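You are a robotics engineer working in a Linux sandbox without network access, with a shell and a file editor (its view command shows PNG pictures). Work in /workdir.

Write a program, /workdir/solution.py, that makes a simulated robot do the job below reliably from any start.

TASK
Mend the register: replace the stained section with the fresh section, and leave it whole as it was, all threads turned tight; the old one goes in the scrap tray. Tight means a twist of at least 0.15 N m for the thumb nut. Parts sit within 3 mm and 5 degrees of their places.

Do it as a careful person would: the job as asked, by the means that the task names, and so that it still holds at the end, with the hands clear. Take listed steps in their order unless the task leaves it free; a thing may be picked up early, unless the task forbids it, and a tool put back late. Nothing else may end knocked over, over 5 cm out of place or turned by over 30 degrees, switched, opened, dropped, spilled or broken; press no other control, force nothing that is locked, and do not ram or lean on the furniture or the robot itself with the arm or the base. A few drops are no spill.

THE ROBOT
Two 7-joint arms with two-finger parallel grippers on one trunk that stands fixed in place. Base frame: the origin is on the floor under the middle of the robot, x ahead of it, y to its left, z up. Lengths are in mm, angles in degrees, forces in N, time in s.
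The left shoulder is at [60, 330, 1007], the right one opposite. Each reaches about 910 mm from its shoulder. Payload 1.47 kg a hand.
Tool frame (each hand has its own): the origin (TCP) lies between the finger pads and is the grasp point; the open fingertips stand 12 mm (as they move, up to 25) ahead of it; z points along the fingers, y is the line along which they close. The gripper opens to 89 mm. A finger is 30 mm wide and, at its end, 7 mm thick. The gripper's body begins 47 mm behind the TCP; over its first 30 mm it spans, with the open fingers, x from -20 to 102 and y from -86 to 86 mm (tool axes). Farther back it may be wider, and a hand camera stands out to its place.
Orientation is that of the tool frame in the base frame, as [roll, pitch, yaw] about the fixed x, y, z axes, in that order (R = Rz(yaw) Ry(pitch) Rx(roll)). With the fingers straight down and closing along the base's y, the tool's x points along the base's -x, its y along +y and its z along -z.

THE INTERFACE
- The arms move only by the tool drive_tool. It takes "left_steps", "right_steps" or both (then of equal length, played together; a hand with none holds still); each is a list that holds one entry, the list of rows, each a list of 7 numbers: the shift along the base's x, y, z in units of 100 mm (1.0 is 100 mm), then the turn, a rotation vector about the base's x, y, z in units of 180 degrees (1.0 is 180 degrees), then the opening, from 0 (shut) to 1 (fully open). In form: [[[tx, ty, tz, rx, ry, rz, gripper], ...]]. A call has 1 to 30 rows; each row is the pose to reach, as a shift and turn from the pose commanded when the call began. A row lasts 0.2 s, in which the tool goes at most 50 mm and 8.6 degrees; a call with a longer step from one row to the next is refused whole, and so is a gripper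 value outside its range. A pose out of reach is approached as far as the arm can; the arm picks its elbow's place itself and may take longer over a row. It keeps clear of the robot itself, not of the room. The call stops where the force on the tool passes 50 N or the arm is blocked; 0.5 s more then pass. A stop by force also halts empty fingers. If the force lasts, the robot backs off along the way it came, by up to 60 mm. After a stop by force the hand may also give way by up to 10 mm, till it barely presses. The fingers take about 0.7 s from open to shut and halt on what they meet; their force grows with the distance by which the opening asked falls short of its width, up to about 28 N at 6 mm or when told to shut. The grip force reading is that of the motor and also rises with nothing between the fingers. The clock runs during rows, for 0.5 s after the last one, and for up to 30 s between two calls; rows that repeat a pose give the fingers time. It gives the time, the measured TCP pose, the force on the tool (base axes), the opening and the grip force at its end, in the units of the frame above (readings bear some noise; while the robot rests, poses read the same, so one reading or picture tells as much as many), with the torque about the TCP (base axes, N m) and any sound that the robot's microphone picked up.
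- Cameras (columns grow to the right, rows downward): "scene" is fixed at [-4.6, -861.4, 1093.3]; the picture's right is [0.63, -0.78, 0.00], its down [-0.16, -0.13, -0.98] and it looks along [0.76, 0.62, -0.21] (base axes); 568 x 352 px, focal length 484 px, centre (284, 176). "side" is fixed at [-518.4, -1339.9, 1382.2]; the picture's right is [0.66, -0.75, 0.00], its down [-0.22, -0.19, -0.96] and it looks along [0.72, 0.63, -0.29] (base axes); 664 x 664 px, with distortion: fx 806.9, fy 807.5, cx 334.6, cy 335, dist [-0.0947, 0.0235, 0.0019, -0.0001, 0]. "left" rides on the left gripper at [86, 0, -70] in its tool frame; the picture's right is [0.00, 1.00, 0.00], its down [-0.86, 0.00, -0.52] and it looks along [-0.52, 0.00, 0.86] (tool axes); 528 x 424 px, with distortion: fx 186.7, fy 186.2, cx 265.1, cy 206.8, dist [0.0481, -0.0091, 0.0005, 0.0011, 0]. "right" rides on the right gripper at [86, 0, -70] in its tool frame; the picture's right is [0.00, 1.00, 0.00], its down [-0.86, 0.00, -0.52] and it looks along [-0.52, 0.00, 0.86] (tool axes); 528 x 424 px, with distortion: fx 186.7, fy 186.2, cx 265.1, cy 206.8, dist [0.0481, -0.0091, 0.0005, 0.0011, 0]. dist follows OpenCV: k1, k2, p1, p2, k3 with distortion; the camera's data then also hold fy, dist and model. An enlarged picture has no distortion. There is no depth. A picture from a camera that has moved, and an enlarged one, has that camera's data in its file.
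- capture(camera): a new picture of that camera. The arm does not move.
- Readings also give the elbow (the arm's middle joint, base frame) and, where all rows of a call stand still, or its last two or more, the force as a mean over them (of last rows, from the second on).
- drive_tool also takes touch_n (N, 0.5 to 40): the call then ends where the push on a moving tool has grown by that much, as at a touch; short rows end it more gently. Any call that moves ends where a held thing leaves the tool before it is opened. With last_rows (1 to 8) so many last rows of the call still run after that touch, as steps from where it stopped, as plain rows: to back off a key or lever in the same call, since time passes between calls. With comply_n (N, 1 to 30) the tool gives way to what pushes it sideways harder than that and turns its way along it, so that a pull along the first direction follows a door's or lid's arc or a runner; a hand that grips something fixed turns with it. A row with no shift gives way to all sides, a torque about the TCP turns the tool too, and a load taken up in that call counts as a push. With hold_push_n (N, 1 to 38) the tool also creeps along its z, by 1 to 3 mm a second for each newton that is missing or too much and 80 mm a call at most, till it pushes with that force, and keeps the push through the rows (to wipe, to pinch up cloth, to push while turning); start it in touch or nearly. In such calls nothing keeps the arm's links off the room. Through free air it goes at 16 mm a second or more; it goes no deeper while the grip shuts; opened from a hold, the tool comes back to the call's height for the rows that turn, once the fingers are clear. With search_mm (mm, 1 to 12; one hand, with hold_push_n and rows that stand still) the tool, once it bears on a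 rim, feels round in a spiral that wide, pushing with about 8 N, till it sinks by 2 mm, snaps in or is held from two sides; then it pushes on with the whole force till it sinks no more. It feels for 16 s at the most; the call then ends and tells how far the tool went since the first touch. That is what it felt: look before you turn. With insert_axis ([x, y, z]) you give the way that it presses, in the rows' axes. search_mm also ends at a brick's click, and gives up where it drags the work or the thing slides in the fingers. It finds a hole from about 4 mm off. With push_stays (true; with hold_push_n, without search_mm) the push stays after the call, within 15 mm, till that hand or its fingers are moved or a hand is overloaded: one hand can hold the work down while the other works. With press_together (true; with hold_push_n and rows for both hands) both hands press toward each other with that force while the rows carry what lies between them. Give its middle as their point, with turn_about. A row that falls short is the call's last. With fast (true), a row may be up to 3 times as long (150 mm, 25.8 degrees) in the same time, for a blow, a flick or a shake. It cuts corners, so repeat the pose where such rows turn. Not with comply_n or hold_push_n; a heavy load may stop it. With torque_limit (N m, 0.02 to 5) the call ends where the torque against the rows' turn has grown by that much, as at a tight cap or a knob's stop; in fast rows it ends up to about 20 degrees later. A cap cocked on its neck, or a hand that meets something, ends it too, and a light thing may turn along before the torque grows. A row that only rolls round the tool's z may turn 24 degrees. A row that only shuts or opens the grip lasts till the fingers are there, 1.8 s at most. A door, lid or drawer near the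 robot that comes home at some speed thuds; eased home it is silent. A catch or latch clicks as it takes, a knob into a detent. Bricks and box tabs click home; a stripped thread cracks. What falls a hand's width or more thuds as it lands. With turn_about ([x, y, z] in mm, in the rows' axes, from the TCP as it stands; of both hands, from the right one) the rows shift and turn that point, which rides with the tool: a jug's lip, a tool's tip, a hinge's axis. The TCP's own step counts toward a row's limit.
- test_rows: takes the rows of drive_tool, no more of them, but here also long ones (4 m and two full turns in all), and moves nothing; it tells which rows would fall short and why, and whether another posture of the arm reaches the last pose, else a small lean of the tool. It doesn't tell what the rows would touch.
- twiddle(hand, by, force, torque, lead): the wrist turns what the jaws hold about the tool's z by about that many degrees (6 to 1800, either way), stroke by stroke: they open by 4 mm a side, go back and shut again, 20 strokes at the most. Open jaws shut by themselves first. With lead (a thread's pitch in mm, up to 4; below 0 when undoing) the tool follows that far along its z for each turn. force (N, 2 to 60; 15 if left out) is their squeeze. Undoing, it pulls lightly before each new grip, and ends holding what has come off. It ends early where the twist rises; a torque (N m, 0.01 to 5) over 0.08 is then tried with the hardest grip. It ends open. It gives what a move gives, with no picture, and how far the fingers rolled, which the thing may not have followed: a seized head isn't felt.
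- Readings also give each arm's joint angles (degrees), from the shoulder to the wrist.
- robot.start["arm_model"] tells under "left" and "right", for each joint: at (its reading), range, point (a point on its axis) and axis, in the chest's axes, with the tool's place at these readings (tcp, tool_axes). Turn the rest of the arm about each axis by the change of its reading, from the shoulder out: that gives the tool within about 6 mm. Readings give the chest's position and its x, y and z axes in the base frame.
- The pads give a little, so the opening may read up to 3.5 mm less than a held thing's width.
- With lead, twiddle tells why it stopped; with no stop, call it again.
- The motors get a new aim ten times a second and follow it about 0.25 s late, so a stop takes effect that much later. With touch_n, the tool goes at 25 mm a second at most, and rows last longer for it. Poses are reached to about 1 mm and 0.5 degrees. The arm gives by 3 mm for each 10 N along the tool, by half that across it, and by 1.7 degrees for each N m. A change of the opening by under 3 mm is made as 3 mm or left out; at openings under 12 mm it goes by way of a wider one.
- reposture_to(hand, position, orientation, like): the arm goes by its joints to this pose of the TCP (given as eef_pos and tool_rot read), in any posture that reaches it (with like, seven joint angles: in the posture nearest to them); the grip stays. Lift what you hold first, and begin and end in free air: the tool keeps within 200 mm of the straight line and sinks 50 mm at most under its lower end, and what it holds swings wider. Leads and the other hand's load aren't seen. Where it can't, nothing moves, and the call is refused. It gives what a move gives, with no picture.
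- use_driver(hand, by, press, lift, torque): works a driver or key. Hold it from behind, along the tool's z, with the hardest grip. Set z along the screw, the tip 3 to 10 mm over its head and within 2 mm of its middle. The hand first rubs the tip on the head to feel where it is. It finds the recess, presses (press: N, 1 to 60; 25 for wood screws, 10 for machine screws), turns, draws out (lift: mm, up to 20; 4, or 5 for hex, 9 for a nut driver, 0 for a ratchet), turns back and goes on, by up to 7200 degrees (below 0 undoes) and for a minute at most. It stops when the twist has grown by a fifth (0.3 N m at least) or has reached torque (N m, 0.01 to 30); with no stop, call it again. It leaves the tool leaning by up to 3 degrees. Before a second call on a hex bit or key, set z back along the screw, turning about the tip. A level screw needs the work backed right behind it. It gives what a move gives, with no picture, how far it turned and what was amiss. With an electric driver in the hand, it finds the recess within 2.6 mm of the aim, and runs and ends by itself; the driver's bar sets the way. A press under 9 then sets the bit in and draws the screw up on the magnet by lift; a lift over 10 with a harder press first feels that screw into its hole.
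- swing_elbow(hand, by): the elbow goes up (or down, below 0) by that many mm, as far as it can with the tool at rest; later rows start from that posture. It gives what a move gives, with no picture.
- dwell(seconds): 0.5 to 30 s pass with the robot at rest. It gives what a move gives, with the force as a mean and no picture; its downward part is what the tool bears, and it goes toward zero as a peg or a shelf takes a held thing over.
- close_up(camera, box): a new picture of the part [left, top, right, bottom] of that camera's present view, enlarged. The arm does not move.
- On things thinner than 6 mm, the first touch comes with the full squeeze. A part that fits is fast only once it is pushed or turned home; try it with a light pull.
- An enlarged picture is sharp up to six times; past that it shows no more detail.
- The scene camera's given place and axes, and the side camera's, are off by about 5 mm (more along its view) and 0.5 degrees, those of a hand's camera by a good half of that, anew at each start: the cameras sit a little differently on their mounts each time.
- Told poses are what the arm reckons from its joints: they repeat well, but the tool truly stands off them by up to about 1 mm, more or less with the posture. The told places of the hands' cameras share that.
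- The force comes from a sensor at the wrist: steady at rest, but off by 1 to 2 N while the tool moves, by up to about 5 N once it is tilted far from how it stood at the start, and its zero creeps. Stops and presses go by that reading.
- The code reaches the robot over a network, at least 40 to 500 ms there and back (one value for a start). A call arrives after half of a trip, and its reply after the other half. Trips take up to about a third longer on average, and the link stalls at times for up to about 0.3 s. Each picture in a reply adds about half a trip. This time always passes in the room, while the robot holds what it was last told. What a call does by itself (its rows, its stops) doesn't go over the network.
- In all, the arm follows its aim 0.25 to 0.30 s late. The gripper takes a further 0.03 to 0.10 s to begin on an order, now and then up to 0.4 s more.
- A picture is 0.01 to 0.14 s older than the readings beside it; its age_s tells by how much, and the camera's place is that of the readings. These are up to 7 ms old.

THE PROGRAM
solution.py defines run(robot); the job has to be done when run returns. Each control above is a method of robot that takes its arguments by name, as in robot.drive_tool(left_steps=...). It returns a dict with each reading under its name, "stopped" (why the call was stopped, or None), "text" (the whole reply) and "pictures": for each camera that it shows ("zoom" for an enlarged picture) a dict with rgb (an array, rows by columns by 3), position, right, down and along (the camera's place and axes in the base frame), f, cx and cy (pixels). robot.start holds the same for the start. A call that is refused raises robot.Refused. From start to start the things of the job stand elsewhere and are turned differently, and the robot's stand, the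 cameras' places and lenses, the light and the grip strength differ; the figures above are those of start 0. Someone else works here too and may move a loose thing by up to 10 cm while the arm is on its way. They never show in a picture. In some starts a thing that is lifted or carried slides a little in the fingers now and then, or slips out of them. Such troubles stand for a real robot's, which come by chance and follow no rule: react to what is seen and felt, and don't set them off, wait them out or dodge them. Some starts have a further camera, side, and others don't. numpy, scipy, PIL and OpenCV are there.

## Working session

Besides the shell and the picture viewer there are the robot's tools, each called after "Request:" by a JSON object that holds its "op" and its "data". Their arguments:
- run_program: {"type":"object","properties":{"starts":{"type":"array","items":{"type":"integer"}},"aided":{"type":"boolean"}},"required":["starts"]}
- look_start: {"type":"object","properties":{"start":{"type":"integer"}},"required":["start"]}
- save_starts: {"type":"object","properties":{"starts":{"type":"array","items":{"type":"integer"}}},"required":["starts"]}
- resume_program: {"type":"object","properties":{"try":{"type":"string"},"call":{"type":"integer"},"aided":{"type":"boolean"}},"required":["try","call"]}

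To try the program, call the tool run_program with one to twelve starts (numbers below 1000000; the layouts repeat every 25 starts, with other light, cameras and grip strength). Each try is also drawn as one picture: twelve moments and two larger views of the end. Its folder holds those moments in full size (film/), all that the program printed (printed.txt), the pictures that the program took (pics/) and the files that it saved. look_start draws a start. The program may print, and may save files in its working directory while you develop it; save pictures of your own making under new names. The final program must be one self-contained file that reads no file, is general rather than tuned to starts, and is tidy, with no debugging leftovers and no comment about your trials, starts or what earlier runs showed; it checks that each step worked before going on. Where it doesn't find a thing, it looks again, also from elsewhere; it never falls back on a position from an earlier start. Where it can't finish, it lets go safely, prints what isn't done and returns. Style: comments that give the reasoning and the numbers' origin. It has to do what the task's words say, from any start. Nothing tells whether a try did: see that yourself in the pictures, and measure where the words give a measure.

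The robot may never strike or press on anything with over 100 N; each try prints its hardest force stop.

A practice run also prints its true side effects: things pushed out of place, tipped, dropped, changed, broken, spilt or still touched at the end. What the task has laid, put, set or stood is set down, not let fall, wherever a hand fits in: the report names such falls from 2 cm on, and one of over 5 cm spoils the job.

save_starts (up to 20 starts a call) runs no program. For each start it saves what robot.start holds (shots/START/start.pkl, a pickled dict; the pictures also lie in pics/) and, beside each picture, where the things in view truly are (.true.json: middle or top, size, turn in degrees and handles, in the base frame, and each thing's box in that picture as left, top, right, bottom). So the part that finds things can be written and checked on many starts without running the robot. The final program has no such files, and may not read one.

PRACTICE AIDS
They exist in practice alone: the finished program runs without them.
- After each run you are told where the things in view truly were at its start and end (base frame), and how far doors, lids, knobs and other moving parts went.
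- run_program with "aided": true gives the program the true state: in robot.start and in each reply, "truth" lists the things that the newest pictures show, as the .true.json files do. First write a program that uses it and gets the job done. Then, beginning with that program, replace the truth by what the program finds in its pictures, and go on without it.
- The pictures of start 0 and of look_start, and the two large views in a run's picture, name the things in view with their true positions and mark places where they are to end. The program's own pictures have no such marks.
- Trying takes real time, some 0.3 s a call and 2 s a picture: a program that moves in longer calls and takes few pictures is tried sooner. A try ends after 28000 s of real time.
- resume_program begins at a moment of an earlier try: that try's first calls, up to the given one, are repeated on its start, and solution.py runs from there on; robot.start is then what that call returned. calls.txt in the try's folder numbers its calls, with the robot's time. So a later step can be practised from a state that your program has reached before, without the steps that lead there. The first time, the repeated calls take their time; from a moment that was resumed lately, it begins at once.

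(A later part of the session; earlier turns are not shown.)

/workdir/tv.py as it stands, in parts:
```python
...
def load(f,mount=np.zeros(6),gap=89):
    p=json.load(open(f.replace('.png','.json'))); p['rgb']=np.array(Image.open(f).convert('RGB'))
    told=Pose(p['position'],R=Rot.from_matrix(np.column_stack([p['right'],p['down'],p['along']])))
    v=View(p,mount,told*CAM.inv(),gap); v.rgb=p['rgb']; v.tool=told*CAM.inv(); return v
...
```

View /workdir/view/m.png

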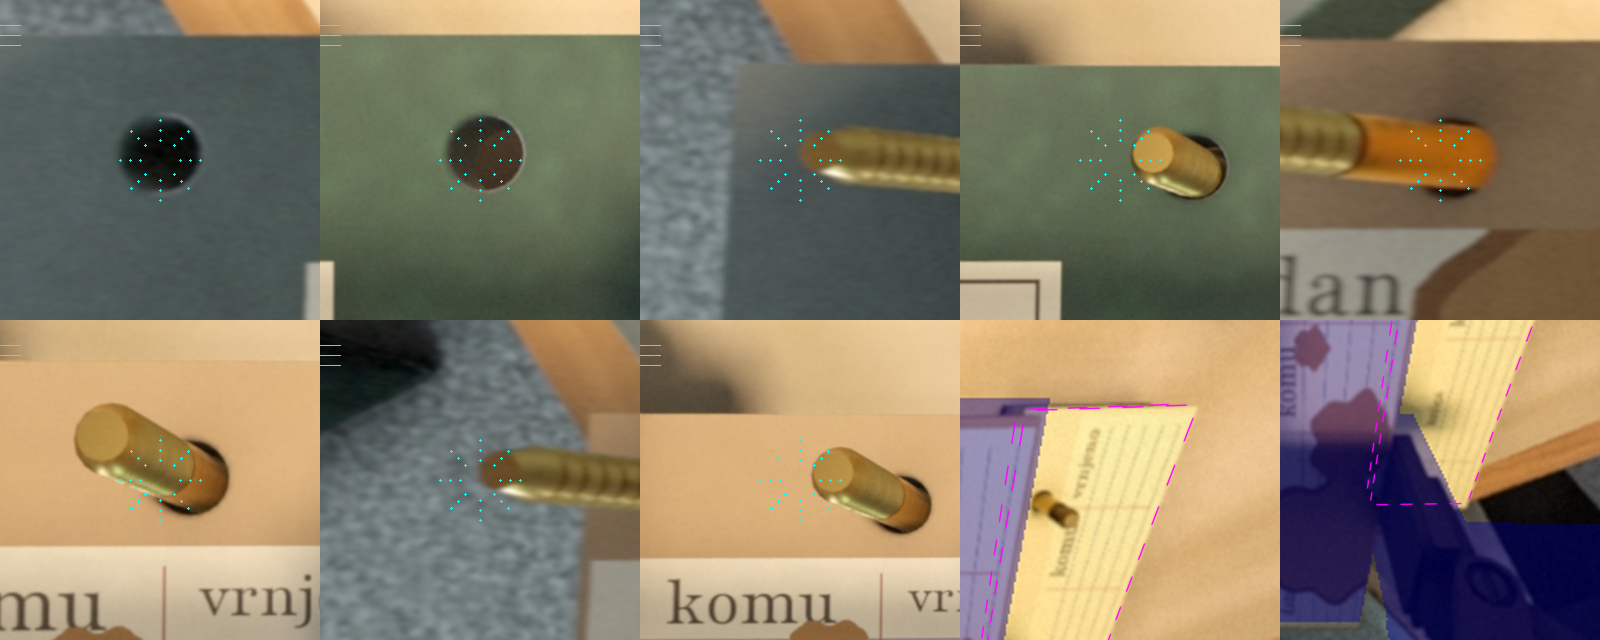

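```bash
cd /workdir && ls -la . src runs && cat src/motion.py
```

```text
.:
total 60
drwxr-xr-x  8 agent agent 4096 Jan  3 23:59 .
drwxr-xr-x 22 root  root  4096 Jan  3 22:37 ..
-rw-r--r--  1 agent agent 3394 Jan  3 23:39 lib0.py
-rw-r--r--  1 agent agent  549 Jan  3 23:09 mont.py
drwxr-xr-x  2 agent agent 4096 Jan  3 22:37 pics
drwxr-xr-x 12 agent agent 4096 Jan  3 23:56 runs
drwxr-xr-x 27 agent agent 4096 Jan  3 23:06 shots
-rw-r--r--  1 agent agent 6713 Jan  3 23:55 solution.py
drwxr-xr-x  2 agent agent 4096 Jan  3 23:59 src
drwxr-xr-x  3 agent agent 4096 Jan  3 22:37 start0
-rw-r--r--  1 agent agent 1588 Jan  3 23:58 t1.py
-rw-r--r--  1 agent agent 2461 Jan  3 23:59 t2.py
-rw-r--r--  1 agent agent 1479 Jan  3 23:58 tv.py
drwxr-xr-x  2 agent agent 4096 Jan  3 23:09 view

runs:
total 48
drwxr-xr-x 12 agent agent 4096 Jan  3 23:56 .
drwxr-xr-x  8 agent agent 4096 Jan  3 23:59 ..
drwxr-xr-x  4 agent agent 4096 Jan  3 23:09 003_start1
drwxr-xr-x  4 agent agent 4096 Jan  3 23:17 004_start1
drwxr-xr-x  4 agent agent 4096 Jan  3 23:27 005_start1
drwxr-xr-x  4 agent agent 4096 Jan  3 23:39 006_start1
drwxr-xr-x  4 agent agent 4096 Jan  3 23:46 007_start1
drwxr-xr-x  4 agent agent 4096 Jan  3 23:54 008_start1
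drwxr-xr-x  4 agent agent 4096 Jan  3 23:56 009_start18
drwxr-xr-x  4 agent agent 4096 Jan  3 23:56 009_start22
drwxr-xr-x  4 agent agent 4096 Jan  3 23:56 009_start5
drwxr-xr-x  4 agent agent 4096 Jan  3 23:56 009_start6

src:
total 36
drwxr-xr-x 2 agent agent  4096 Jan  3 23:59 .
drwxr-xr-x 8 agent agent  4096 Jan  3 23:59 ..
-rw-r--r-- 1 agent agent   308 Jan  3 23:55 dev.py
-rw-r--r-- 1 agent agent  4907 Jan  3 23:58 motion.py
-rw-r--r-- 1 agent agent 14110 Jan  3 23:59 vision.py
import numpy as np, cv2
from scipy import ndimage
from scipy.spatial.transform import Rotation as Rot

UP = np.array([0.0, 0.0, 1.0])
FINGERS_DOWN = Rot.from_euler("xyz", [180, 0, 180], degrees=True)
FULL_GAP = 89.0


def heading(angle):
    a = np.radians(angle)
    return np.array([np.cos(a), np.sin(a), 0.0])


def wrap(angle, period=360.0):
    return (angle + period / 2) % period - period / 2


def at(xy, z):
    return np.array([xy[0], xy[1], z], float)


def tip_length(gap):
    return float(np.interp(gap, [0, 24, 32, 55, 65, 89], [25.0, 25.7, 25.3, 22.5, 20.6, 12.5]))


class Arm:
    def __init__(self, robot, name):
        self.robot, self.name = robot, name
        self.side = 1 if name == "left" else -1
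        start = robot.start
        self.shoulder = np.array(start["chest position"]) + [60.0, 330.0 * self.side, 0.0]
        self.note(start)
        self.p, self.R = self.tcp, self.tool
        self.aim_gap = self.gap if start[name + "_finger_force"] < 5 else 0.0
        y = self.tool.apply([0, 1, 0])
        yaw = np.degrees(np.arctan2(-y[0], y[1]))
        guess = self.azimuth(self.p) + self.side * (start[name + "_joint angles"][6] + 190)
        self.yaw = guess + wrap(yaw - guess)
        self.lean = (self.R * self.orientation(self.yaw, np.zeros(3)).inv()).as_rotvec(degrees=True)

    def note(self, reply):
        n = self.name
        self.reply = reply
        self.tcp = np.array(reply[n + "_eef_pos"], float)
        self.tool = Rot.from_euler("xyz", reply[n + "_tool_rot"], degrees=True)
        self.force = np.array(reply[n + "_ft_force"], float)
        self.torque = np.array(reply[n + "_ft_torque"], float)
        self.gap = reply[n + "_finger_gap"]

    @staticmethod
    def orientation(yaw, lean):
        return Rot.from_rotvec(lean, degrees=True) * Rot.from_euler("z", yaw, degrees=True) * FINGERS_DOWN

    def azimuth(self, p):
        return np.degrees(np.arctan2(p[1] - self.shoulder[1], p[0] - self.shoulder[0]))

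    def span(self, p):
        p = np.asarray(p, float)
        return np.hypot(p[..., 0] - self.shoulder[0], p[..., 1] - self.shoulder[1])

    def yaw_at(self, p, twist):
        return self.azimuth(p) + self.side * twist

    def twist_at(self, p, yaw):
        return (self.side * (yaw - self.azimuth(p)) - 20) % 360 + 20

    def outward(self, p, angle):
        return -angle * heading(self.azimuth(p) + 90)

    def lean_needed(self, p, limit=638):
        for angle in range(0, 61):
            s, c = np.sin(np.radians(angle)), np.cos(np.radians(angle))
            if np.hypot(self.span(p) - 247 * s - 76 * c, p[2] + 247 * c - 76 * s - self.shoulder[2]) <= limit:
                return angle
        return 90

    def play(self, poses, tag='', **options):
        rows = []
        for p, yaw, lean, gap in poses:
            turn = (self.orientation(yaw, lean) * self.R.inv()).as_rotvec(degrees=True)
            rows.append([float(v) for v in (*(p - self.p) / 100, *turn / 180, min(1.0, gap / FULL_GAP))])
        reply = self.robot.drive_tool(**{self.name + "_steps": [rows]}, **options)
        self.note(reply)
        self.p, self.yaw, self.lean, self.aim_gap = poses[-1]
        self.R = self.orientation(self.yaw, self.lean)
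        ex=[l for l in reply['text'].split('\n') if not l.startswith(('t:','left_','right_','chest','left joints','right joints','stopped'))]
        print(self.name[0],tag,'t',reply['t'],np.round(self.p,1),round(self.yaw),'err',np.round(self.tcp-self.p,1),np.round((self.tool*self.R.inv()).as_rotvec(degrees=True),1),'F',self.force,'T',self.torque,'g',self.gap,'J7',reply[self.name+'_joint angles'][6],(reply['stopped'] or '')[:17],ex or '')
        if reply["stopped"] or "hold_push_n" in options or "out of reach" in reply["text"]:
            self.p, self.R = self.tcp, self.tool
        return reply["stopped"]

    def move(self, p=None, yaw=None, lean=None, gap=None, step=45.0, rest=0, **options):
        p = self.p if p is None else np.array(p, float)
        yaw = self.yaw if yaw is None else yaw
        lean = self.lean if lean is None else lean + np.zeros(3)
        gap = self.aim_gap if gap is None else gap
        tilt = np.linalg.norm(lean - self.lean)
        n = int(np.ceil(max(np.linalg.norm(p - self.p) / step, tilt / 7.0, 1)))
        room = np.sqrt(max((7.5 * n) ** 2 - tilt ** 2, 0)) * 0.9
        mid = self.yaw + np.clip(yaw - self.yaw, -room, room)
        poses = [(self.p + (p - self.p) * s, self.yaw + (mid - self.yaw) * s, self.lean + (lean - self.lean) * s, gap)
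                 for s in np.arange(1, n + 1) / n]
        m = int(np.ceil(abs(yaw - mid) / 23.0))
        poses += [(p, mid + (yaw - mid) * (k + 1) / m, lean, gap) for k in range(m)]
        poses += poses[-1:] * rest
        for k in range(0, len(poses), 30):
            stop = self.play(poses[k:k + 30], **options)
            if stop:
                return stop
        return None
```

```bash
cd /workdir && cat src/vision.py && cat src/dev.py && cat tv.py
```

```text
# --------------------------------------------------------------------------- seeing

class Pose:
    """Middle of a thing's top face and its turn; x runs along it, y toward its holes."""

    def __init__(self, p, yaw=0.0, R=None):
        self.p = np.array(p, float)
        self.R = Rot.from_euler("z", yaw, degrees=True) if R is None else R

    @property
    def yaw(self):
        x = self.R.apply([1, 0, 0])
        return np.degrees(np.arctan2(x[1], x[0]))

    @property
    def tilt(self):
        return np.degrees(np.arccos(np.clip(self.R.apply(UP)[2], -1, 1)))

    def __call__(self, points):
        return self.p + np.asarray(points, float) @ self.R.as_matrix().T

    def __mul__(self, other):
        return Pose(self(other.p), R=self.R * other.R)

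    def inv(self):
        return Pose(-self.R.inv().apply(self.p), R=self.R.inv())

    def nudged(self, d):
        """Shifted by d[:3] mm and turned by d[3:] degrees, in its own axes."""
        return self * Pose(d[:3], R=Rot.from_rotvec(d[3:], degrees=True))

    def level(self, z):
        return Pose(at(self.p, z), self.yaw)


def box_corners(xs, ys, zs):
    return np.array([[x, y, z] for x in xs for y in ys for z in zs], float)


class View:
    """A hand camera's picture, with the parts hidden by the hand and its load masked."""

    def __init__(self, picture, mount, tool, gap, load=None):
        axes = np.column_stack([picture["right"], picture["down"], picture["along"]])
        self.told = Pose(picture["position"], R=Rot.from_matrix(axes))
        self.camera = self.told.nudged(mount)
        self.focal = np.array([picture["f"], picture.get("fy", picture["f"])])
        self.centre = np.array([picture["cx"], picture["cy"]]) - 0.5
        self.dist = picture.get("dist", np.zeros(5))
        # In logarithms a shadow adds the same to all channels, so colour ratios survive it.
        self.image = cv2.GaussianBlur(picture["rgb"].astype(np.float32), (0, 0), 0.7)
        self.free = np.ones(self.image.shape[:2], np.float32)
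        tip = tip_length(gap)
        for s in (-1, 1):
            self.hide(tool(box_corners((-17, 17), (s * (gap / 2 - 2), s * (gap / 2 + 11)), (tip - 45, tip + 2))))
            self.hide(tool(box_corners((-20, 20), (s * (gap / 2 - 2), s * (gap / 2 + 40)), (-55, tip - 40))))
        self.hide(tool(box_corners((-20, 22), (-86, 86), (-65, -45))))
        if load is not None:
            self.hide(load)

    def hide(self, corners):
        pixels = np.clip(self.project(corners), -3000, 3000)
        cv2.fillConvexPoly(self.free, cv2.convexHull(pixels.astype(np.int32)), 0.0)

    def project(self, points, camera=None):
        q = (camera or self.camera).inv()(points)
        xy = q[..., :2] / np.maximum(q[..., 2:], 1.0)
        x, y = np.moveaxis(xy, -1, 0)
        k1, k2, p1, p2, k3 = self.dist
        r2 = np.minimum(x * x + y * y, 4.0)     # the lens model folds back outside the picture
        k = 1 + r2 * (k1 + r2 * (k2 + r2 * k3))
        bent = np.stack([x * k + 2 * p1 * x * y + p2 * (r2 + 2 * x * x),
                         y * k + p1 * (r2 + 2 * y * y) + 2 * p2 * x * y], -1)
        return self.centre + self.focal * bent

    def sample(self, pixels):
        """Colours at these pixels, and whether each is in free view."""
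        grid = pixels.reshape(pixels.shape[0], -1, 2).astype(np.float32)
        colour = cv2.remap(self.image, grid, None, cv2.INTER_LINEAR, borderMode=cv2.BORDER_REPLICATE)
        free = cv2.remap(self.free, grid, None, cv2.INTER_LINEAR) > 0.99
        return colour.reshape(*pixels.shape[:-1], 3), free.reshape(pixels.shape[:-1])


def log_colour(rgb):
    """A shadow adds about the same to each channel's logarithm; the offset tames the grain."""
    return np.log(rgb + 12.0)


class Outline:
    """A closed, level contour in short pieces, with a wall of some depth below it.

    cue weighs the log colour so that it rises toward the inside; None takes any change."""

    def __init__(self, corners, cue, z=0.0, depth=0.0, piece=14.0):
        self.corners, self.depth = np.array(corners, float), depth
        self.cue = np.zeros(3) if cue is None else np.array(cue, float)
        mids, halves = [], []
        for a, b in zip(self.corners, np.roll(self.corners, -1, 0)):
            n = max(1, round(np.linalg.norm(b - a) / piece))
            mids += [at(a + (b - a) * (k + 0.5) / n, z) for k in range(n)]
            halves += [at((b - a) * 0.4 / n, 0.0)] * n
        self.mids, self.halves = np.array(mids), np.array(halves)

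    def pieces(self, eye):
        """Middles, half lengths, cues and weights of the edges that show from this eye."""
        cues, weights = np.tile(self.cue, (len(self.mids), 1)), np.ones(len(self.mids))
        facing = (np.sum(np.cross(self.halves, UP) * (eye - self.mids), 1) > 0) & (self.depth > 0)
        # Where the wall shows, its foot is the border and its top a crease of unknown contrast.
        border = self.mids - np.outer(facing, UP) * self.depth
        return (np.vstack([border, self.mids[facing]]), np.vstack([self.halves, self.halves[facing]]),
                np.vstack([cues, 0 * cues[facing]]), np.r_[weights, 0.3 * weights[facing]])


def rectangle(length, width, x=0.0, y=0.0):
    return np.array([[1, 1], [-1, 1], [-1, -1], [1, -1]]) * [length / 2, width / 2] + [x, y]


def circle(radius, x=0.0, y=0.0, n=12):
    a = np.arange(n) * 2 * np.pi / n
    return np.c_[np.cos(a), np.sin(a)] * radius / np.cos(np.pi / n) + [x, y]


POSTS = np.array([[-55.0, 15.5, 0.0], [55.0, 15.5, 0.0]])
DARK, WHITE, YELLOW, RED, PALE = (-1, 0.4, 0), (-1.2, 0, 2), (-4, 4, 0), (1, -2, 0.5), (-1, 0, 1.5)
LABEL = Outline(rectangle(80.7, 26.5, 0, -7.8), (0.5, 0.5, 0), z=0.2, piece=9)
SHAPES = {
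    "cover": [LABEL, Outline(rectangle(170, 56), DARK, depth=8)],
    "fresh": [Outline(rectangle(168, 55, 0, 0.5), WHITE, depth=9)]
    + [Outline(circle(3.5, x, y, 8), (0, 0, -1)) for x, y, _ in POSTS],
    "yellow": [Outline(rectangle(168, 55, 0, 0.5), YELLOW, depth=9)],
    "tray": [Outline(rectangle(220, 100), RED, depth=25)],
    "board": [Outline(rectangle(620, 330), PALE, piece=40)],
    "nut": [Outline(circle(11.8), None, depth=11), Outline(circle(3.3, n=8), None)],
}


class Edges:
    """Edge strength across each piece of a shape, as one view shows it near a pose."""

    def __init__(self, view, shape, pose, reach):
        eye = pose.inv()(view.camera.p)
        mids, halves, cues, weights = (np.concatenate(part) for part in zip(*(o.pieces(eye) for o in shape)))
        self.total = weights.sum()
        a, b = view.project(pose(mids - halves)), view.project(pose(mids + halves))
        along = (b - a) / np.maximum(np.linalg.norm(b - a, axis=1, keepdims=True), 1e-6)
        normal = np.c_[along[:, 1], -along[:, 0]]
        scale = view.focal[0] / np.maximum(view.camera.inv()(pose(mids))[:, 2], 30.0)   # px per mm
        half = int(2 * min(reach * np.median(scale), 60)) + 8
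        self.offsets = np.arange(-half, half + 1) * 0.5
        line = a[:, None] + (b - a)[:, None] * np.linspace(0, 1, 7)[:, None]
        colour, free = view.sample(line[:, :, None] + normal[:, None, None] * self.offsets[:, None])
        colour, free = colour.mean(1), free.all(1)
        # Slopes are taken before the logarithm, which would pull an edge toward its dark side.
        slope = ndimage.gaussian_filter1d(colour, 1.2, axis=1, order=1) * 6
        slope /= ndimage.uniform_filter1d(ndimage.maximum_filter1d(colour, 17, axis=1), 5, axis=1) + 12
        strength = np.where(cues.any(1)[:, None], np.einsum("nkc,nc->nk", slope, cues), np.linalg.norm(slope, axis=2))
        strength = np.maximum(strength, 0) * free
        keep = free[:, half - 3:half + 4].all(1)
        self.view, self.mids, self.normal, self.scale = view, mids[keep], normal[keep], scale[keep]
        self.weights, self.strength = weights[keep], strength[keep]
        self.base = view.project(pose(self.mids))

    def shift(self, pose, camera=None):
        """How far each piece moves across itself, in pixels, for another pose or camera."""
        return np.sum((self.view.project(pose(self.mids), camera) - self.base) * self.normal, 1)

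    def support(self, shifts):
        """Total edge strength under many trial shifts (trials by pieces)."""
        soft = ndimage.gaussian_filter1d(self.strength / (self.strength + 0.2), 1.5, axis=1)
        index = np.clip(np.round(2 * (shifts - self.offsets[0])).astype(int), 0, len(self.offsets) - 1)
        return soft[np.arange(len(soft)), index] @ self.weights

    def peaks(self, spread):
        """Offset and strength of the best edge within about spread mm of each piece."""
        s = self.strength
        top = (s[:, 1:-1] >= s[:, :-2]) & (s[:, 1:-1] > s[:, 2:])
        near = np.exp(-0.5 * (self.offsets[1:-1] / (spread * self.scale[:, None] + 0.7)) ** 2)
        k, rows = np.argmax(top * near * s[:, 1:-1], 1) + 1, np.arange(len(s))
        before, peak, after = s[rows, k - 1], s[rows, k], s[rows, k + 1]
        fine = np.clip(0.5 * (after - before) / np.maximum(2 * peak - before - after, 1e-6), -0.5, 0.5)
        return self.offsets[k] + 0.5 * fine, peak * top[rows, k - 1]


FLAT = np.array([30, 30, 0.01, 0.01, 0.01, 20.0])      # how far each freedom of a pose may give
LOOSE = np.array([30, 30, 10, 5, 5, 20.0])


def fit(views, name, pose, reach, give=FLAT, mount=None):
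    """Fit a shape's edges to the views, from up to reach mm off.

    Gives the pose and the share of its edges found there. With mount, the camera's
    seat on the hand is fitted too, in place."""
    shape, unit = SHAPES[name], np.eye(6) * 0.01
    if reach > 2:
        steps = np.linspace(-reach, reach, 17)
        turns = np.linspace(-1, 1, 11) * min(5.0, 0.6 * reach, give[5])
        trials = np.array([[x, y, 0, 0, 0, a] for x in steps for y in steps for a in turns])
        support = -1e-3 * np.linalg.norm(trials, axis=1)
        for view in views:
            e = Edges(view, shape, pose, 1.5 * reach)
            if len(e.mids):
                support = support + e.support(trials @ np.array([e.shift(pose.nudged(d)) / 0.01 for d in unit]))
        pose = pose.nudged(trials[np.argmax(support)])
    offset = np.zeros(6)
    for spread in (2.0, 1.2, 0.7, 0.4):
        rows, misses, found, seen, whole = [], [], 0.0, 0.0, 0.0
        for view in views:
            e = Edges(view, shape, pose, 2.5 * spread)
            whole = max(whole, e.total)
            if not len(e.mids):
                continue
            miss, strength = e.peaks(spread)
            slopes = [e.shift(pose.nudged(d)) for d in unit]
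            if mount is not None:
                slopes += [e.shift(pose, view.told.nudged(mount + d)) for d in unit]
            w = np.sqrt(e.weights * strength / (strength + 0.1)) / (1 + (miss / (spread * e.scale + 0.5)) ** 2) / 0.5
            rows.append(np.array(slopes).T / 0.01 * w[:, None])
            misses.append(miss * w)
            found += e.weights @ ((strength > 0.07) & (np.abs(miss) < 0.6 * e.scale + 0.7))
            seen += e.weights.sum()
        if not rows:
            return pose, 0.0
        stiffness = 1 / (give if mount is None else np.r_[give, MOUNT_ERROR])
        prior = offset if mount is None else np.r_[offset, mount]
        d = np.linalg.lstsq(np.vstack(rows + [np.diag(stiffness)]), np.concatenate(misses + [-prior * stiffness]), rcond=None)[0]
        pose, offset = pose.nudged(d[:6]), offset + d[:6]
        if mount is not None:
            mount += d[6:]
            for view in views:
                view.camera = view.told.nudged(mount)
    return pose, found / max(seen, 0.55 * whole)


MOUNT_ERROR = np.array([3, 3, 3, 0.3, 0.3, 0.3])


def candidates(view, name, centre, radius, count=3):
    """Likely poses of a shape in the level plane through centre, the best first."""
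    outline = SHAPES[name][-1 if name == "cover" else 0]
    cell = {"nut": 1.0, "board": 4.0}.get(name, 2.5)
    size = np.ptp(outline.corners, axis=0)
    n = int((radius + size.max() / 2 + 10) / cell)
    steps = np.arange(-n, n + 1) * cell
    x, y = np.meshgrid(steps, steps)
    colour, free = view.sample(view.project(np.stack([x, y, 0 * x], -1) + centre))
    colour = cv2.GaussianBlur(log_colour(colour), (0, 0), 1.0 if name == "nut" else 1.6)
    gy, gx = np.gradient(colour, axis=(0, 1))
    best, best_yaw = np.full(x.shape, -1.0), np.zeros(x.shape)
    if name == "nut":
        # Brass is now darker, now brighter than its ground: count radial edges of either sign.
        field = np.sum((gx + 1j * gy) ** 2, 2)
        field *= free / (np.abs(field) + 0.03 ** 2)
        z = (x + 1j * y)[n - 15:n + 16, n - 15:n + 16]
        ring = (np.abs(np.abs(z) - 11.8) < 1.0) + 1.5 * (np.abs(np.abs(z) - 3.3) < 1.0)
        kernel = ring * np.exp(2j * np.angle(z)) / ring.sum()
        best = sum(cv2.filter2D(part(field).astype(np.float32), -1, part(kernel)) for part in (np.real, np.imag))
    else:
        # The inward flux of the unit gradient through a rectangle is a box sum of its divergence.
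        gx, gy = gx @ outline.cue, gy @ outline.cue
        norm = free / (np.hypot(gx, gy) + 0.04)
        sink = -(np.gradient(gx * norm, axis=1) + np.gradient(gy * norm, axis=0)).astype(np.float32)
        box = tuple(int(s / cell / 2) * 2 + 1 for s in size)
        for yaw in (np.arange(60, 120, 1.0) if name == "board" else np.arange(0, 180, 4.0)):
            turn = cv2.getRotationMatrix2D((n, n), yaw, 1.0)
            flux = cv2.boxFilter(cv2.warpAffine(sink, turn, sink.shape), -1, box, normalize=False)
            flux = cv2.warpAffine(flux, turn, sink.shape, flags=cv2.INTER_LINEAR | cv2.WARP_INVERSE_MAP) / (2 * sum(box))
            best_yaw[flux > best] = yaw
            best = np.maximum(best, flux)
    best[np.hypot(x, y) > radius] = -1
    poses = []
    for _ in range(count):
        k = np.unravel_index(np.argmax(best), best.shape)
        if best[k] > 0.12:
            poses.append(Pose(centre + np.array([x[k], y[k], 0]), best_yaw[k]))
            poses[-1].score = best[k]
        best[np.hypot(x - x[k], y - y[k]) < size.min() / 2] = -1
    return poses
def truth(o):
    T={}
    for t in o['truth']: T.setdefault(t['name'],[]).append(t)
    return T
def show(robot,names,cam='scene'):
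    o=robot.capture(camera=cam)
    for t in o['truth']:
        if 'centre' in t and t['name'] in names: print('    T',t['name'],t['centre'],t['yaw'],t['tilt'])
    return o
import json,glob,time
from PIL import Image
exec(open('src/motion.py').read()); exec(open('src/vision.py').read())
np.set_printoptions(precision=2,suppress=True,linewidth=160)
CAM=Pose([86,0,-70],R=Rot.from_matrix(np.array([[0,1,0],[-0.8557,0,-0.5175],[-0.5175,0,0.8557]]).T))
def load(f,mount=np.zeros(6),gap=89):
    p=json.load(open(f.replace('.png','.json'))); p['rgb']=np.array(Image.open(f).convert('RGB'))
    told=Pose(p['position'],R=Rot.from_matrix(np.column_stack([p['right'],p['down'],p['along']])))
    v=View(p,mount,told*CAM.inv(),gap); v.rgb=p['rgb']; v.tool=told*CAM.inv(); return v
def draw(v,items,k=2):
    im=cv2.resize((v.rgb*(0.6+0.4*v.free[...,None])+np.array([0,0,60])*(1-v.free[...,None])).clip(0,255).astype(np.uint8),None,fx=k,fy=k,interpolation=cv2.INTER_CUBIC)
    for name,pose in items:
        for o in SHAPES[name]:
            m,h,c,w=o.pieces(pose.inv()(v.camera.p))
            for a,b in zip(v.project(pose(m-h*.6)),v.project(pose(m+h*.6))):
                if max(abs(a).max(),abs(b).max())<3000: cv2.line(im,tuple((((a+.5)*k-.5)*16).astype(int).tolist()),tuple((((b+.5)*k-.5)*16).astype(int).tolist()),(255,0,255),1,cv2.LINE_AA,4)
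    return im
def sheet(ims,cols,f='view/m.png'):
    h=max(i.shape[0] for i in ims); w=max(i.shape[1] for i in ims)
    W=np.zeros((h*((len(ims)+cols-1)//cols),w*cols,3),np.uint8)
    for k,i in enumerate(ims): W[k//cols*h:k//cols*h+i.shape[0],k%cols*w:k%cols*w+i.shape[1]]=i
    Image.fromarray(W).save(f)
```

View /workdir/start0/pics/000_scene.png

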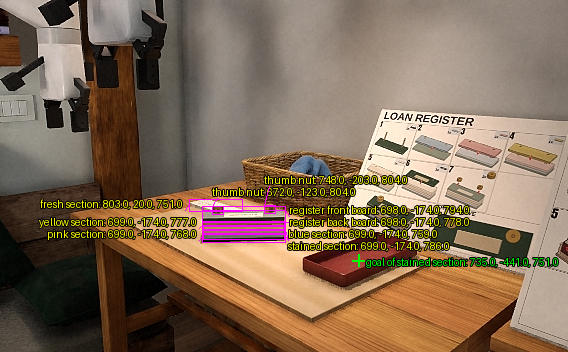

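```bash
cd /workdir && cat t1.py t2.py; tail -n +95 solution.py; ls shots/0 shots/0/pics; cat shots/0/pics/000_scene.true.json | head -c 3000
```

```text
from tv import *
ims=[]
for s,z0 in ((6,751),(5,747),(22,741),(18,740)):
    fs=sorted(glob.glob(f'runs/009_start{s}/pics/*.png'))[4:]
    print('==',s)
    for f in fs[:2]:
        v=load(f); items=[]
        for name,h in (('board',0),('cover',52),('tray',25),('fresh',9)):
            t=time.time()
            cs=candidates(v,name,np.array([720,-60,z0+h]),250 if name=='board' else 450)
            r=[(fit([v],name,c.nudged([0,0,0,0,0,a]),10),c.score) for c in cs for a in (0,180)]
            (p,q),sc=max(r,key=lambda x:x[0][1]); items.append((name,p))
            print(name,p.p,round(p.yaw,1),np.array([x[0][1] for x in r]),np.array([c.score for c in cs]),round(time.time()-t,1))
            if name=='cover': cov=p
    vs=[load(f) for f in fs[2:6]]
    for v in vs:
        p,q=fit([v],'cover',cov,10,np.array([30,30,10,.01,.01,20])); print('   single',p.p,round(p.yaw,2),q)
    m=np.zeros(6)
    p,q=fit(vs,'cover',cov,8,mount=m); print('  BA',p.p,p.yaw,q,m)
    p,q=fit(vs,'cover',p,2,mount=m); print('  BA',p.p,p.yaw,q,m)
    v=vs[1]; x,y=np.meshgrid(np.arange(-95,95,.2),np.arange(35,-35,-.2))
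    c,_=v.sample(v.project(p(np.stack([x,y,0*x],-1)))); 
    for v in vs:
        c,_=v.sample(v.project(p(np.stack([x,y,0*x],-1)))); r=c[...,0]
        gx=np.gradient(r[190:240].mean(0)); gy=np.gradient(r[:,330:620].mean(1))
        print('   label',x[0,250+np.argmax(gx[250:310])].round(1),x[0,640+np.argmin(gx[640:700])].round(1),y[110+np.argmax(gy[110:160]),0].round(1),y[265+np.argmin(gy[265:300]),0].round(1))
    ims+=[draw(v,[('cover',p)],1) for v in vs]
sheet(ims[:8],4)
from tv import *
d='runs/007_start1/pics/'
def rect(v,p,cx,cy,z,h=16,s=.1):
    x,y=np.meshgrid(cx+np.arange(-h,h,s),cy+np.arange(h,-h,-s))
    c,_=v.sample(v.project(p(np.stack([x,y,0*x+z],-1)))); c=(255*(c/c.max())**.7).astype(np.uint8).copy()
    n=int(h/s)
    for r in (2,3,4): 
        for a in range(0,360,45): cv2.circle(c,(int(n+r/s*np.cos(np.radians(a))),int(n+r/s*np.sin(np.radians(a)))),1,(0,255,255),-1)
    for yy in (27,28,29): cv2.line(c,(0,int(n-(yy-cy)/s)),(20,int(n-(yy-cy)/s)),(0,255,255))
    return c
ims=[]
vs=[load(d+f,gap=56) for f in ('158_left.png','159_zoom.png','160_zoom.png')]
p,q=fit(vs[:1],'cover',Pose([622,4,838.5],-38),6,LOOSE); print(p.p,p.yaw,p.tilt,q)
p,q=fit(vs[:1],'cover',p,2,LOOSE); print(p.p,p.yaw,p.tilt,q)
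p,q=fit(vs[1:],'cover',p,2,LOOSE); print(p.p,p.yaw,p.tilt,q)
ims+=[rect(vs[1],p,-55,15.5,0),rect(vs[2],p,55,15.5,0)]
vs=[load(d+f,gap=56) for f in ('154_left.png','155_zoom.png','156_zoom.png')]
p,q=fit(vs[:1],'cover',Pose([622,4,808.5],-38),6,LOOSE); print(p.p,p.yaw,p.tilt,q)
p,q=fit(vs[1:],'cover',p,2,LOOSE); print(p.p,p.yaw,p.tilt,q)
ims+=[rect(vs[1],p,-55,15.5,10.5),rect(vs[2],p,55,15.5,10.5)]
p=p.nudged([0,0,-8,0,0,0])
vs=[load(d+f,gap=56) for f in ('178_left.png','179_zoom.png','180_zoom.png')]
ims+=[rect(vs[1],p,-55,15.5,0),rect(vs[2],p,55,15.5,0),rect(vs[1],p,-55,15.5,18.5),rect(vs[2],p,55,15.5,18.5)]
x,y=np.meshgrid(np.arange(-95,95,.2),np.arange(35,-35,-.2))
for v in vs[:1]+[load(d+'173_left.png',gap=68)]:
    c,_=v.sample(v.project(p(np.stack([x,y,0*x],-1)))); f=log_colour(c)@np.array([-1,0,1.])
    gx=np.gradient(f[240:290].mean(0)); gy=np.gradient(f[:,700:860].mean(1))
    print('sheet',x[0,np.argmax(gx[55:100])+55],x[0,850+np.argmin(gx[850:])],y[np.argmax(gy[60:160])+60,0],y[265+np.argmin(gy[265:]),0])
v=load(d+'200_left.png',gap=55)
held=Pose([664.3,58.8,854.3],-37.7); v.hide(held(box_corners((-87,87),(-31,31),(0,-10))))
py,q=fit([v],'yellow',p.nudged([0,0,-9,0,0,0]),4); print('yellow',p.p,py.p,py.yaw,q)
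it=[('yellow',py)]
for v2,N in ((v,[691,-110,768]),(load(d+'154_left.png',gap=56),[700,60,768]),(load(d+'168_left.png',gap=68),[700,60,768]),(load(d+'173_left.png',gap=68),[700,60,768]),(load(sorted(glob.glob(d+'*left.png'))[0],gap=40),[700,60,768])):
    cs=candidates(v2,'nut',np.array(N),120); print([(fit([v2],'nut',c,3)[0].p,round(fit([v2],'nut',c,3)[1],2),round(c.score,2)) for c in cs])
ims+=[draw(v,it)[100:420,600:920],draw(v,it)[350:670,520:840]]
sheet(ims,5)
        lean = self.lean if lean is None else lean + np.zeros(3)
        gap = self.aim_gap if gap is None else gap
        tilt = np.linalg.norm(lean - self.lean)
        n = int(np.ceil(max(np.linalg.norm(p - self.p) / step, tilt / 7.0, 1)))
        room = np.sqrt(max((7.5 * n) ** 2 - tilt ** 2, 0)) * 0.9
        mid = self.yaw + np.clip(yaw - self.yaw, -room, room)
        poses = [(self.p + (p - self.p) * s, self.yaw + (mid - self.yaw) * s, self.lean + (lean - self.lean) * s, gap)
                 for s in np.arange(1, n + 1) / n]
        m = int(np.ceil(abs(yaw - mid) / 23.0))
        poses += [(p, mid + (yaw - mid) * (k + 1) / m, lean, gap) for k in range(m)]
        poses += poses[-1:] * rest
        for k in range(0, len(poses), 30):
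            stop = self.play(poses[k:k + 30], **options)
            if stop:
                return stop
        return None
def truth(o):
    T={}
    for t in o['truth']: T.setdefault(t['name'],[]).append(t)
    return T
def show(robot,names,cam='scene'):
    o=robot.capture(camera=cam)
    for t in o['truth']:
        if 'centre' in t and t['name'] in names: print('    T',t['name'],t['centre'],t['yaw'],t['tilt'])
    return o
def run(robot):
    T=truth(robot.start)
    L=Arm(robot,'left'); R=Arm(robot,'right')
    R.move([540,-200,1030],-12,np.array([0,-14.,0]),89); L.move([540,110,1030],4,np.array([0,-14.,0]),89)
    robot.capture(camera='right'); robot.capture(camera='left')
    b=T['register front board'][0]; B=np.array(b['centre']); z0=b['foot_top_z'][1]-51.5
    A=min((L,R),key=lambda a:a.span(B)); O=R if A is L else L
    rest=lambda a:a.move([400,380*a.side,980],a.yaw_at([400,380*a.side],np.clip(a.side*(a.yaw-a.azimuth(a.p)),60,330)),0)
    rest(O)
    for tw,h in ((50,135),(140,150),(230,135),(320,150)):
        yaw=A.yaw_at(B,tw); p=at(B,z0+h)+25*heading(yaw)
        A.move(p,yaw,A.outward(p,A.lean_needed(p)),89,rest=1,tag='cal')
        robot.close_up(camera=A.name,box=[88,0,440,283])
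    F=np.array(T['fresh section'][0]['centre'])
    D=min((L,R),key=lambda a:a.span(F))
    if D is not A: rest(A)
    lean=D.outward(F,max(15,D.lean_needed(at(F,z0+60))))
    yaw=D.yaw_at(F,180)
    off=D.orientation(yaw,lean).apply([-15,0,25.5])
    top=at(F,z0+9)-off
    u=heading(D.azimuth(F))
    D.move(top+[0,0,110]-20*u,yaw,lean,24,tag='hover')
    show(robot,['fresh section'],D.name)
    D.move(top+10*UP,tag='near')
    D.move(top-10*UP,step=3,touch_n=2,tag='touch')
    D.move(D.p-1.5*UP,tag='press',rest=1)
    D.move(D.p-25*u,step=5,tag='drag')
    show(robot,['fresh section'],D.name)
    D.move(D.p-30*u,step=5,hold_push_n=5,insert_axis=[0,0,-1],tag='drag2')
    D.move(D.p+60*UP)
    show(robot,['fresh section'],D.name)
shots/0:
pics
start.pkl

shots/0/pics:
000_left.json
000_left.png
000_left.true.json
000_right.json
000_right.png
000_right.true.json
000_scene.json
000_scene.png
000_scene.true.json
000_side.json
000_side.png
000_side.true.json
{"time_s": 0.0, "things": [{"name": "register back board", "centre": [698.0, -174.0, 778.0], "size": [170.0, 56.0, 62.0], "yaw": -47.0, "tilt": 0, "foot_top_z": [747.0, 809.0], "box": [202, 206, 285, 242]}, {"name": "blue section", "centre": [699.0, -174.0, 759.0], "size": [168.0, 55.0, 9.0], "yaw": -47.0, "tilt": 0, "foot_top_z": [755.0, 764.0], "box": [203, 233, 284, 239]}, {"name": "pink section", "centre": [699.0, -174.0, 768.0], "size": [168.0, 55.0, 9.0], "yaw": -47.0, "tilt": 0, "foot_top_z": [764.0, 773.0], "box": [203, 229, 284, 234]}, {"name": "yellow section", "centre": [699.0, -174.0, 777.0], "size": [168.0, 55.0, 9.0], "yaw": -47.0, "tilt": 0, "foot_top_z": [772.0, 781.0], "box": [203, 225, 284, 230]}, {"name": "fresh section", "centre": [803.0, 20.0, 751.0], "size": [168.0, 55.0, 9.0], "yaw": 85.0, "tilt": 0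, "foot_top_z": [747.0, 756.0], "box": [189, 199, 242, 211]}, {"name": "register front board", "centre": [698.0, -174.0, 794.0], "size": [170.0, 56.0, 8.0], "yaw": -47.0, "tilt": 0, "foot_top_z": [790.0, 798.0], "box": [202, 210, 285, 222]}, {"name": "thumb nut", "centre": [672.0, -123.0, 804.0], "size": [24.0, 24.0, 11.0], "yaw": -47.0, "tilt": 0, "foot_top_z": [798.0, 809.0], "box": [212, 206, 223, 214]}, {"name": "thumb nut", "centre": [748.0, -203.0, 804.0], "size": [24.0, 24.0, 11.0], "yaw": -47.0, "tilt": 0, "foot_top_z": [798.0, 809.0], "box": [264, 205, 275, 213]}, {"name": "stained section", "centre": [699.0, -174.0, 786.0], "size": [168.0, 55.0, 9.0], "yaw": -47.0, "tilt": 0, "foot_top_z": [781.0, 790.0], "box": [202, 221, 284, 226]}, {"name": "scrap tray", "top": [735.0, -441.0, 751.0], "size": [94.0, 214.0], "yaw": -98.0}]}
```

```bash
cd /workdir && cat > lay.py <<'E'
import json,glob,numpy as np
def layout(s):
    T={}
    for f in sorted(glob.glob(f'shots/{s}/pics/*.true.json')):
        d=json.load(open(f))
        d=d if isinstance(d,list) else d.get('things',d)
        for t in d:
            if 'centre' in t: T.setdefault(t['name'],t)
            else: T.setdefault(t['name'],t)
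    return T
if __name__=='__main__':
  for s in range(25):
    T=layout(s)
    print(s,*[(n[:8],T[n].get('centre'),T[n].get('yaw')) for n in T if n in('register front board','fresh section','scrap tray')])
  print(T.keys())
E
python3 lay.py
```

```text
0 ('fresh se', [803.0, 20.0, 751.0], 85.0) ('register', [698.0, -174.0, 794.0], -47.0) ('scrap tr', None, -98.0)
1 ('fresh se', [794.0, 160.0, 761.0], -42.0) ('register', [588.0, -6.0, 804.0], -75.0) ('scrap tr', None, -60.0)
2 ('fresh se', [864.0, 184.0, 763.0], -85.0) ('register', [736.0, 163.0, 806.0], -112.0) ('scrap tr', None, 17.0)
3 ('fresh se', [662.0, 254.0, 759.0], 134.0) ('register', [688.0, 58.0, 803.0], -44.0) ('scrap tr', None, -83.0)
4 ('fresh se', [751.0, 177.0, 749.0], 96.0) ('register', [630.0, 94.0, 792.0], -39.0) ('scrap tr', None, -177.0)
5 ('fresh se', [829.0, 64.0, 752.0], -102.0) ('register', [629.0, -17.0, 795.0], -115.0) ('scrap tr', None, -60.0)
6 ('fresh se', [897.0, 280.0, 756.0], -107.0) ('register', [725.0, 126.0, 799.0], -40.0) ('scrap tr', None, 175.0)
7 ('fresh se', [718.0, -44.0, 758.0], 166.0) ('register', [682.0, 119.0, 801.0], -70.0) ('scrap tr', None, -94.0)
8 ('fresh se', [763.0, 85.0, 753.0], 113.0) ('register', [619.0, -10.0, 797.0], -88.0) ('scrap tr', None, -86.0)
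9 ('fresh se', [753.0, 85.0, 745.0], 9.0) ('register', [663.0, -65.0, 789.0], -113.0) ('scrap tr', None, -95.0)
10 ('fresh se', [753.0, 171.0, 760.0], 159.0) ('register', [688.0, -3.0, 803.0], -108.0) ('scrap tr', None, -88.0)
11 ('fresh se', [751.0, 109.0, 757.0], 157.0) ('register', [687.0, -97.0, 800.0], -88.0) ('scrap tr', None, -87.0)
12 ('fresh se', [792.0, 152.0, 745.0], -148.0) ('register', [624.0, 3.0, 788.0], -73.0) ('scrap tr', None, -91.0)
13 ('fresh se', [758.0, 113.0, 749.0], -96.0) ('register', [672.0, -61.0, 793.0], -47.0) ('scrap tr', None, -95.0)
14 ('fresh se', [762.0, 72.0, 756.0], 15.0) ('register', [655.0, -107.0, 799.0], -128.0) ('scrap tr', None, -93.0)
15 ('fresh se', [749.0, -45.0, 754.0], 21.0) ('register', [601.0, 144.0, 797.0], -110.0) ('scrap tr', None, -88.0)
16 ('fresh se', [609.0, -26.0, 759.0], 170.0) ('register', [722.0, -206.0, 803.0], -139.0) ('scrap tr', None, -95.0)
17 ('fresh se', [764.0, 271.0, 758.0], -129.0) ('register', [605.0, 208.0, 802.0], -54.0) ('scrap tr', None, -83.0)
18 ('fresh se', [721.0, 161.0, 744.0], 82.0) ('register', [707.0, -46.0, 788.0], -137.0) ('scrap tr', None, -92.0)
19 ('fresh se', [754.0, 89.0, 761.0], -43.0) ('register', [669.0, -74.0, 804.0], -45.0) ('scrap tr', None, 144.0)
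20 ('fresh se', [797.0, -11.0, 751.0], 2.0) ('register', [663.0, 171.0, 794.0], -48.0) ('scrap tr', None, -85.0)
21 ('fresh se', [840.0, 269.0, 758.0], 94.0) ('register', [668.0, 145.0, 801.0], -56.0) ('scrap tr', None, -147.0)
22 ('fresh se', [830.0, 22.0, 745.0], 20.0) ('register', [667.0, -44.0, 789.0], -86.0) ('scrap tr', None, 118.0)
23 ('fresh se', [695.0, 134.0, 744.0], 34.0) ('register', [670.0, -91.0, 788.0], -58.0) ('scrap tr', None, -90.0)
24 ('fresh se', [745.0, 125.0, 758.0], 74.0) ('register', [713.0, -85.0, 801.0], -87.0) ('scrap tr', None, -89.0)
dict_keys(['register back board', 'blue section', 'pink section', 'yellow section', 'fresh section', 'register front board', 'thumb nut', 'stained section', 'scrap tray', 'short work board'])
```

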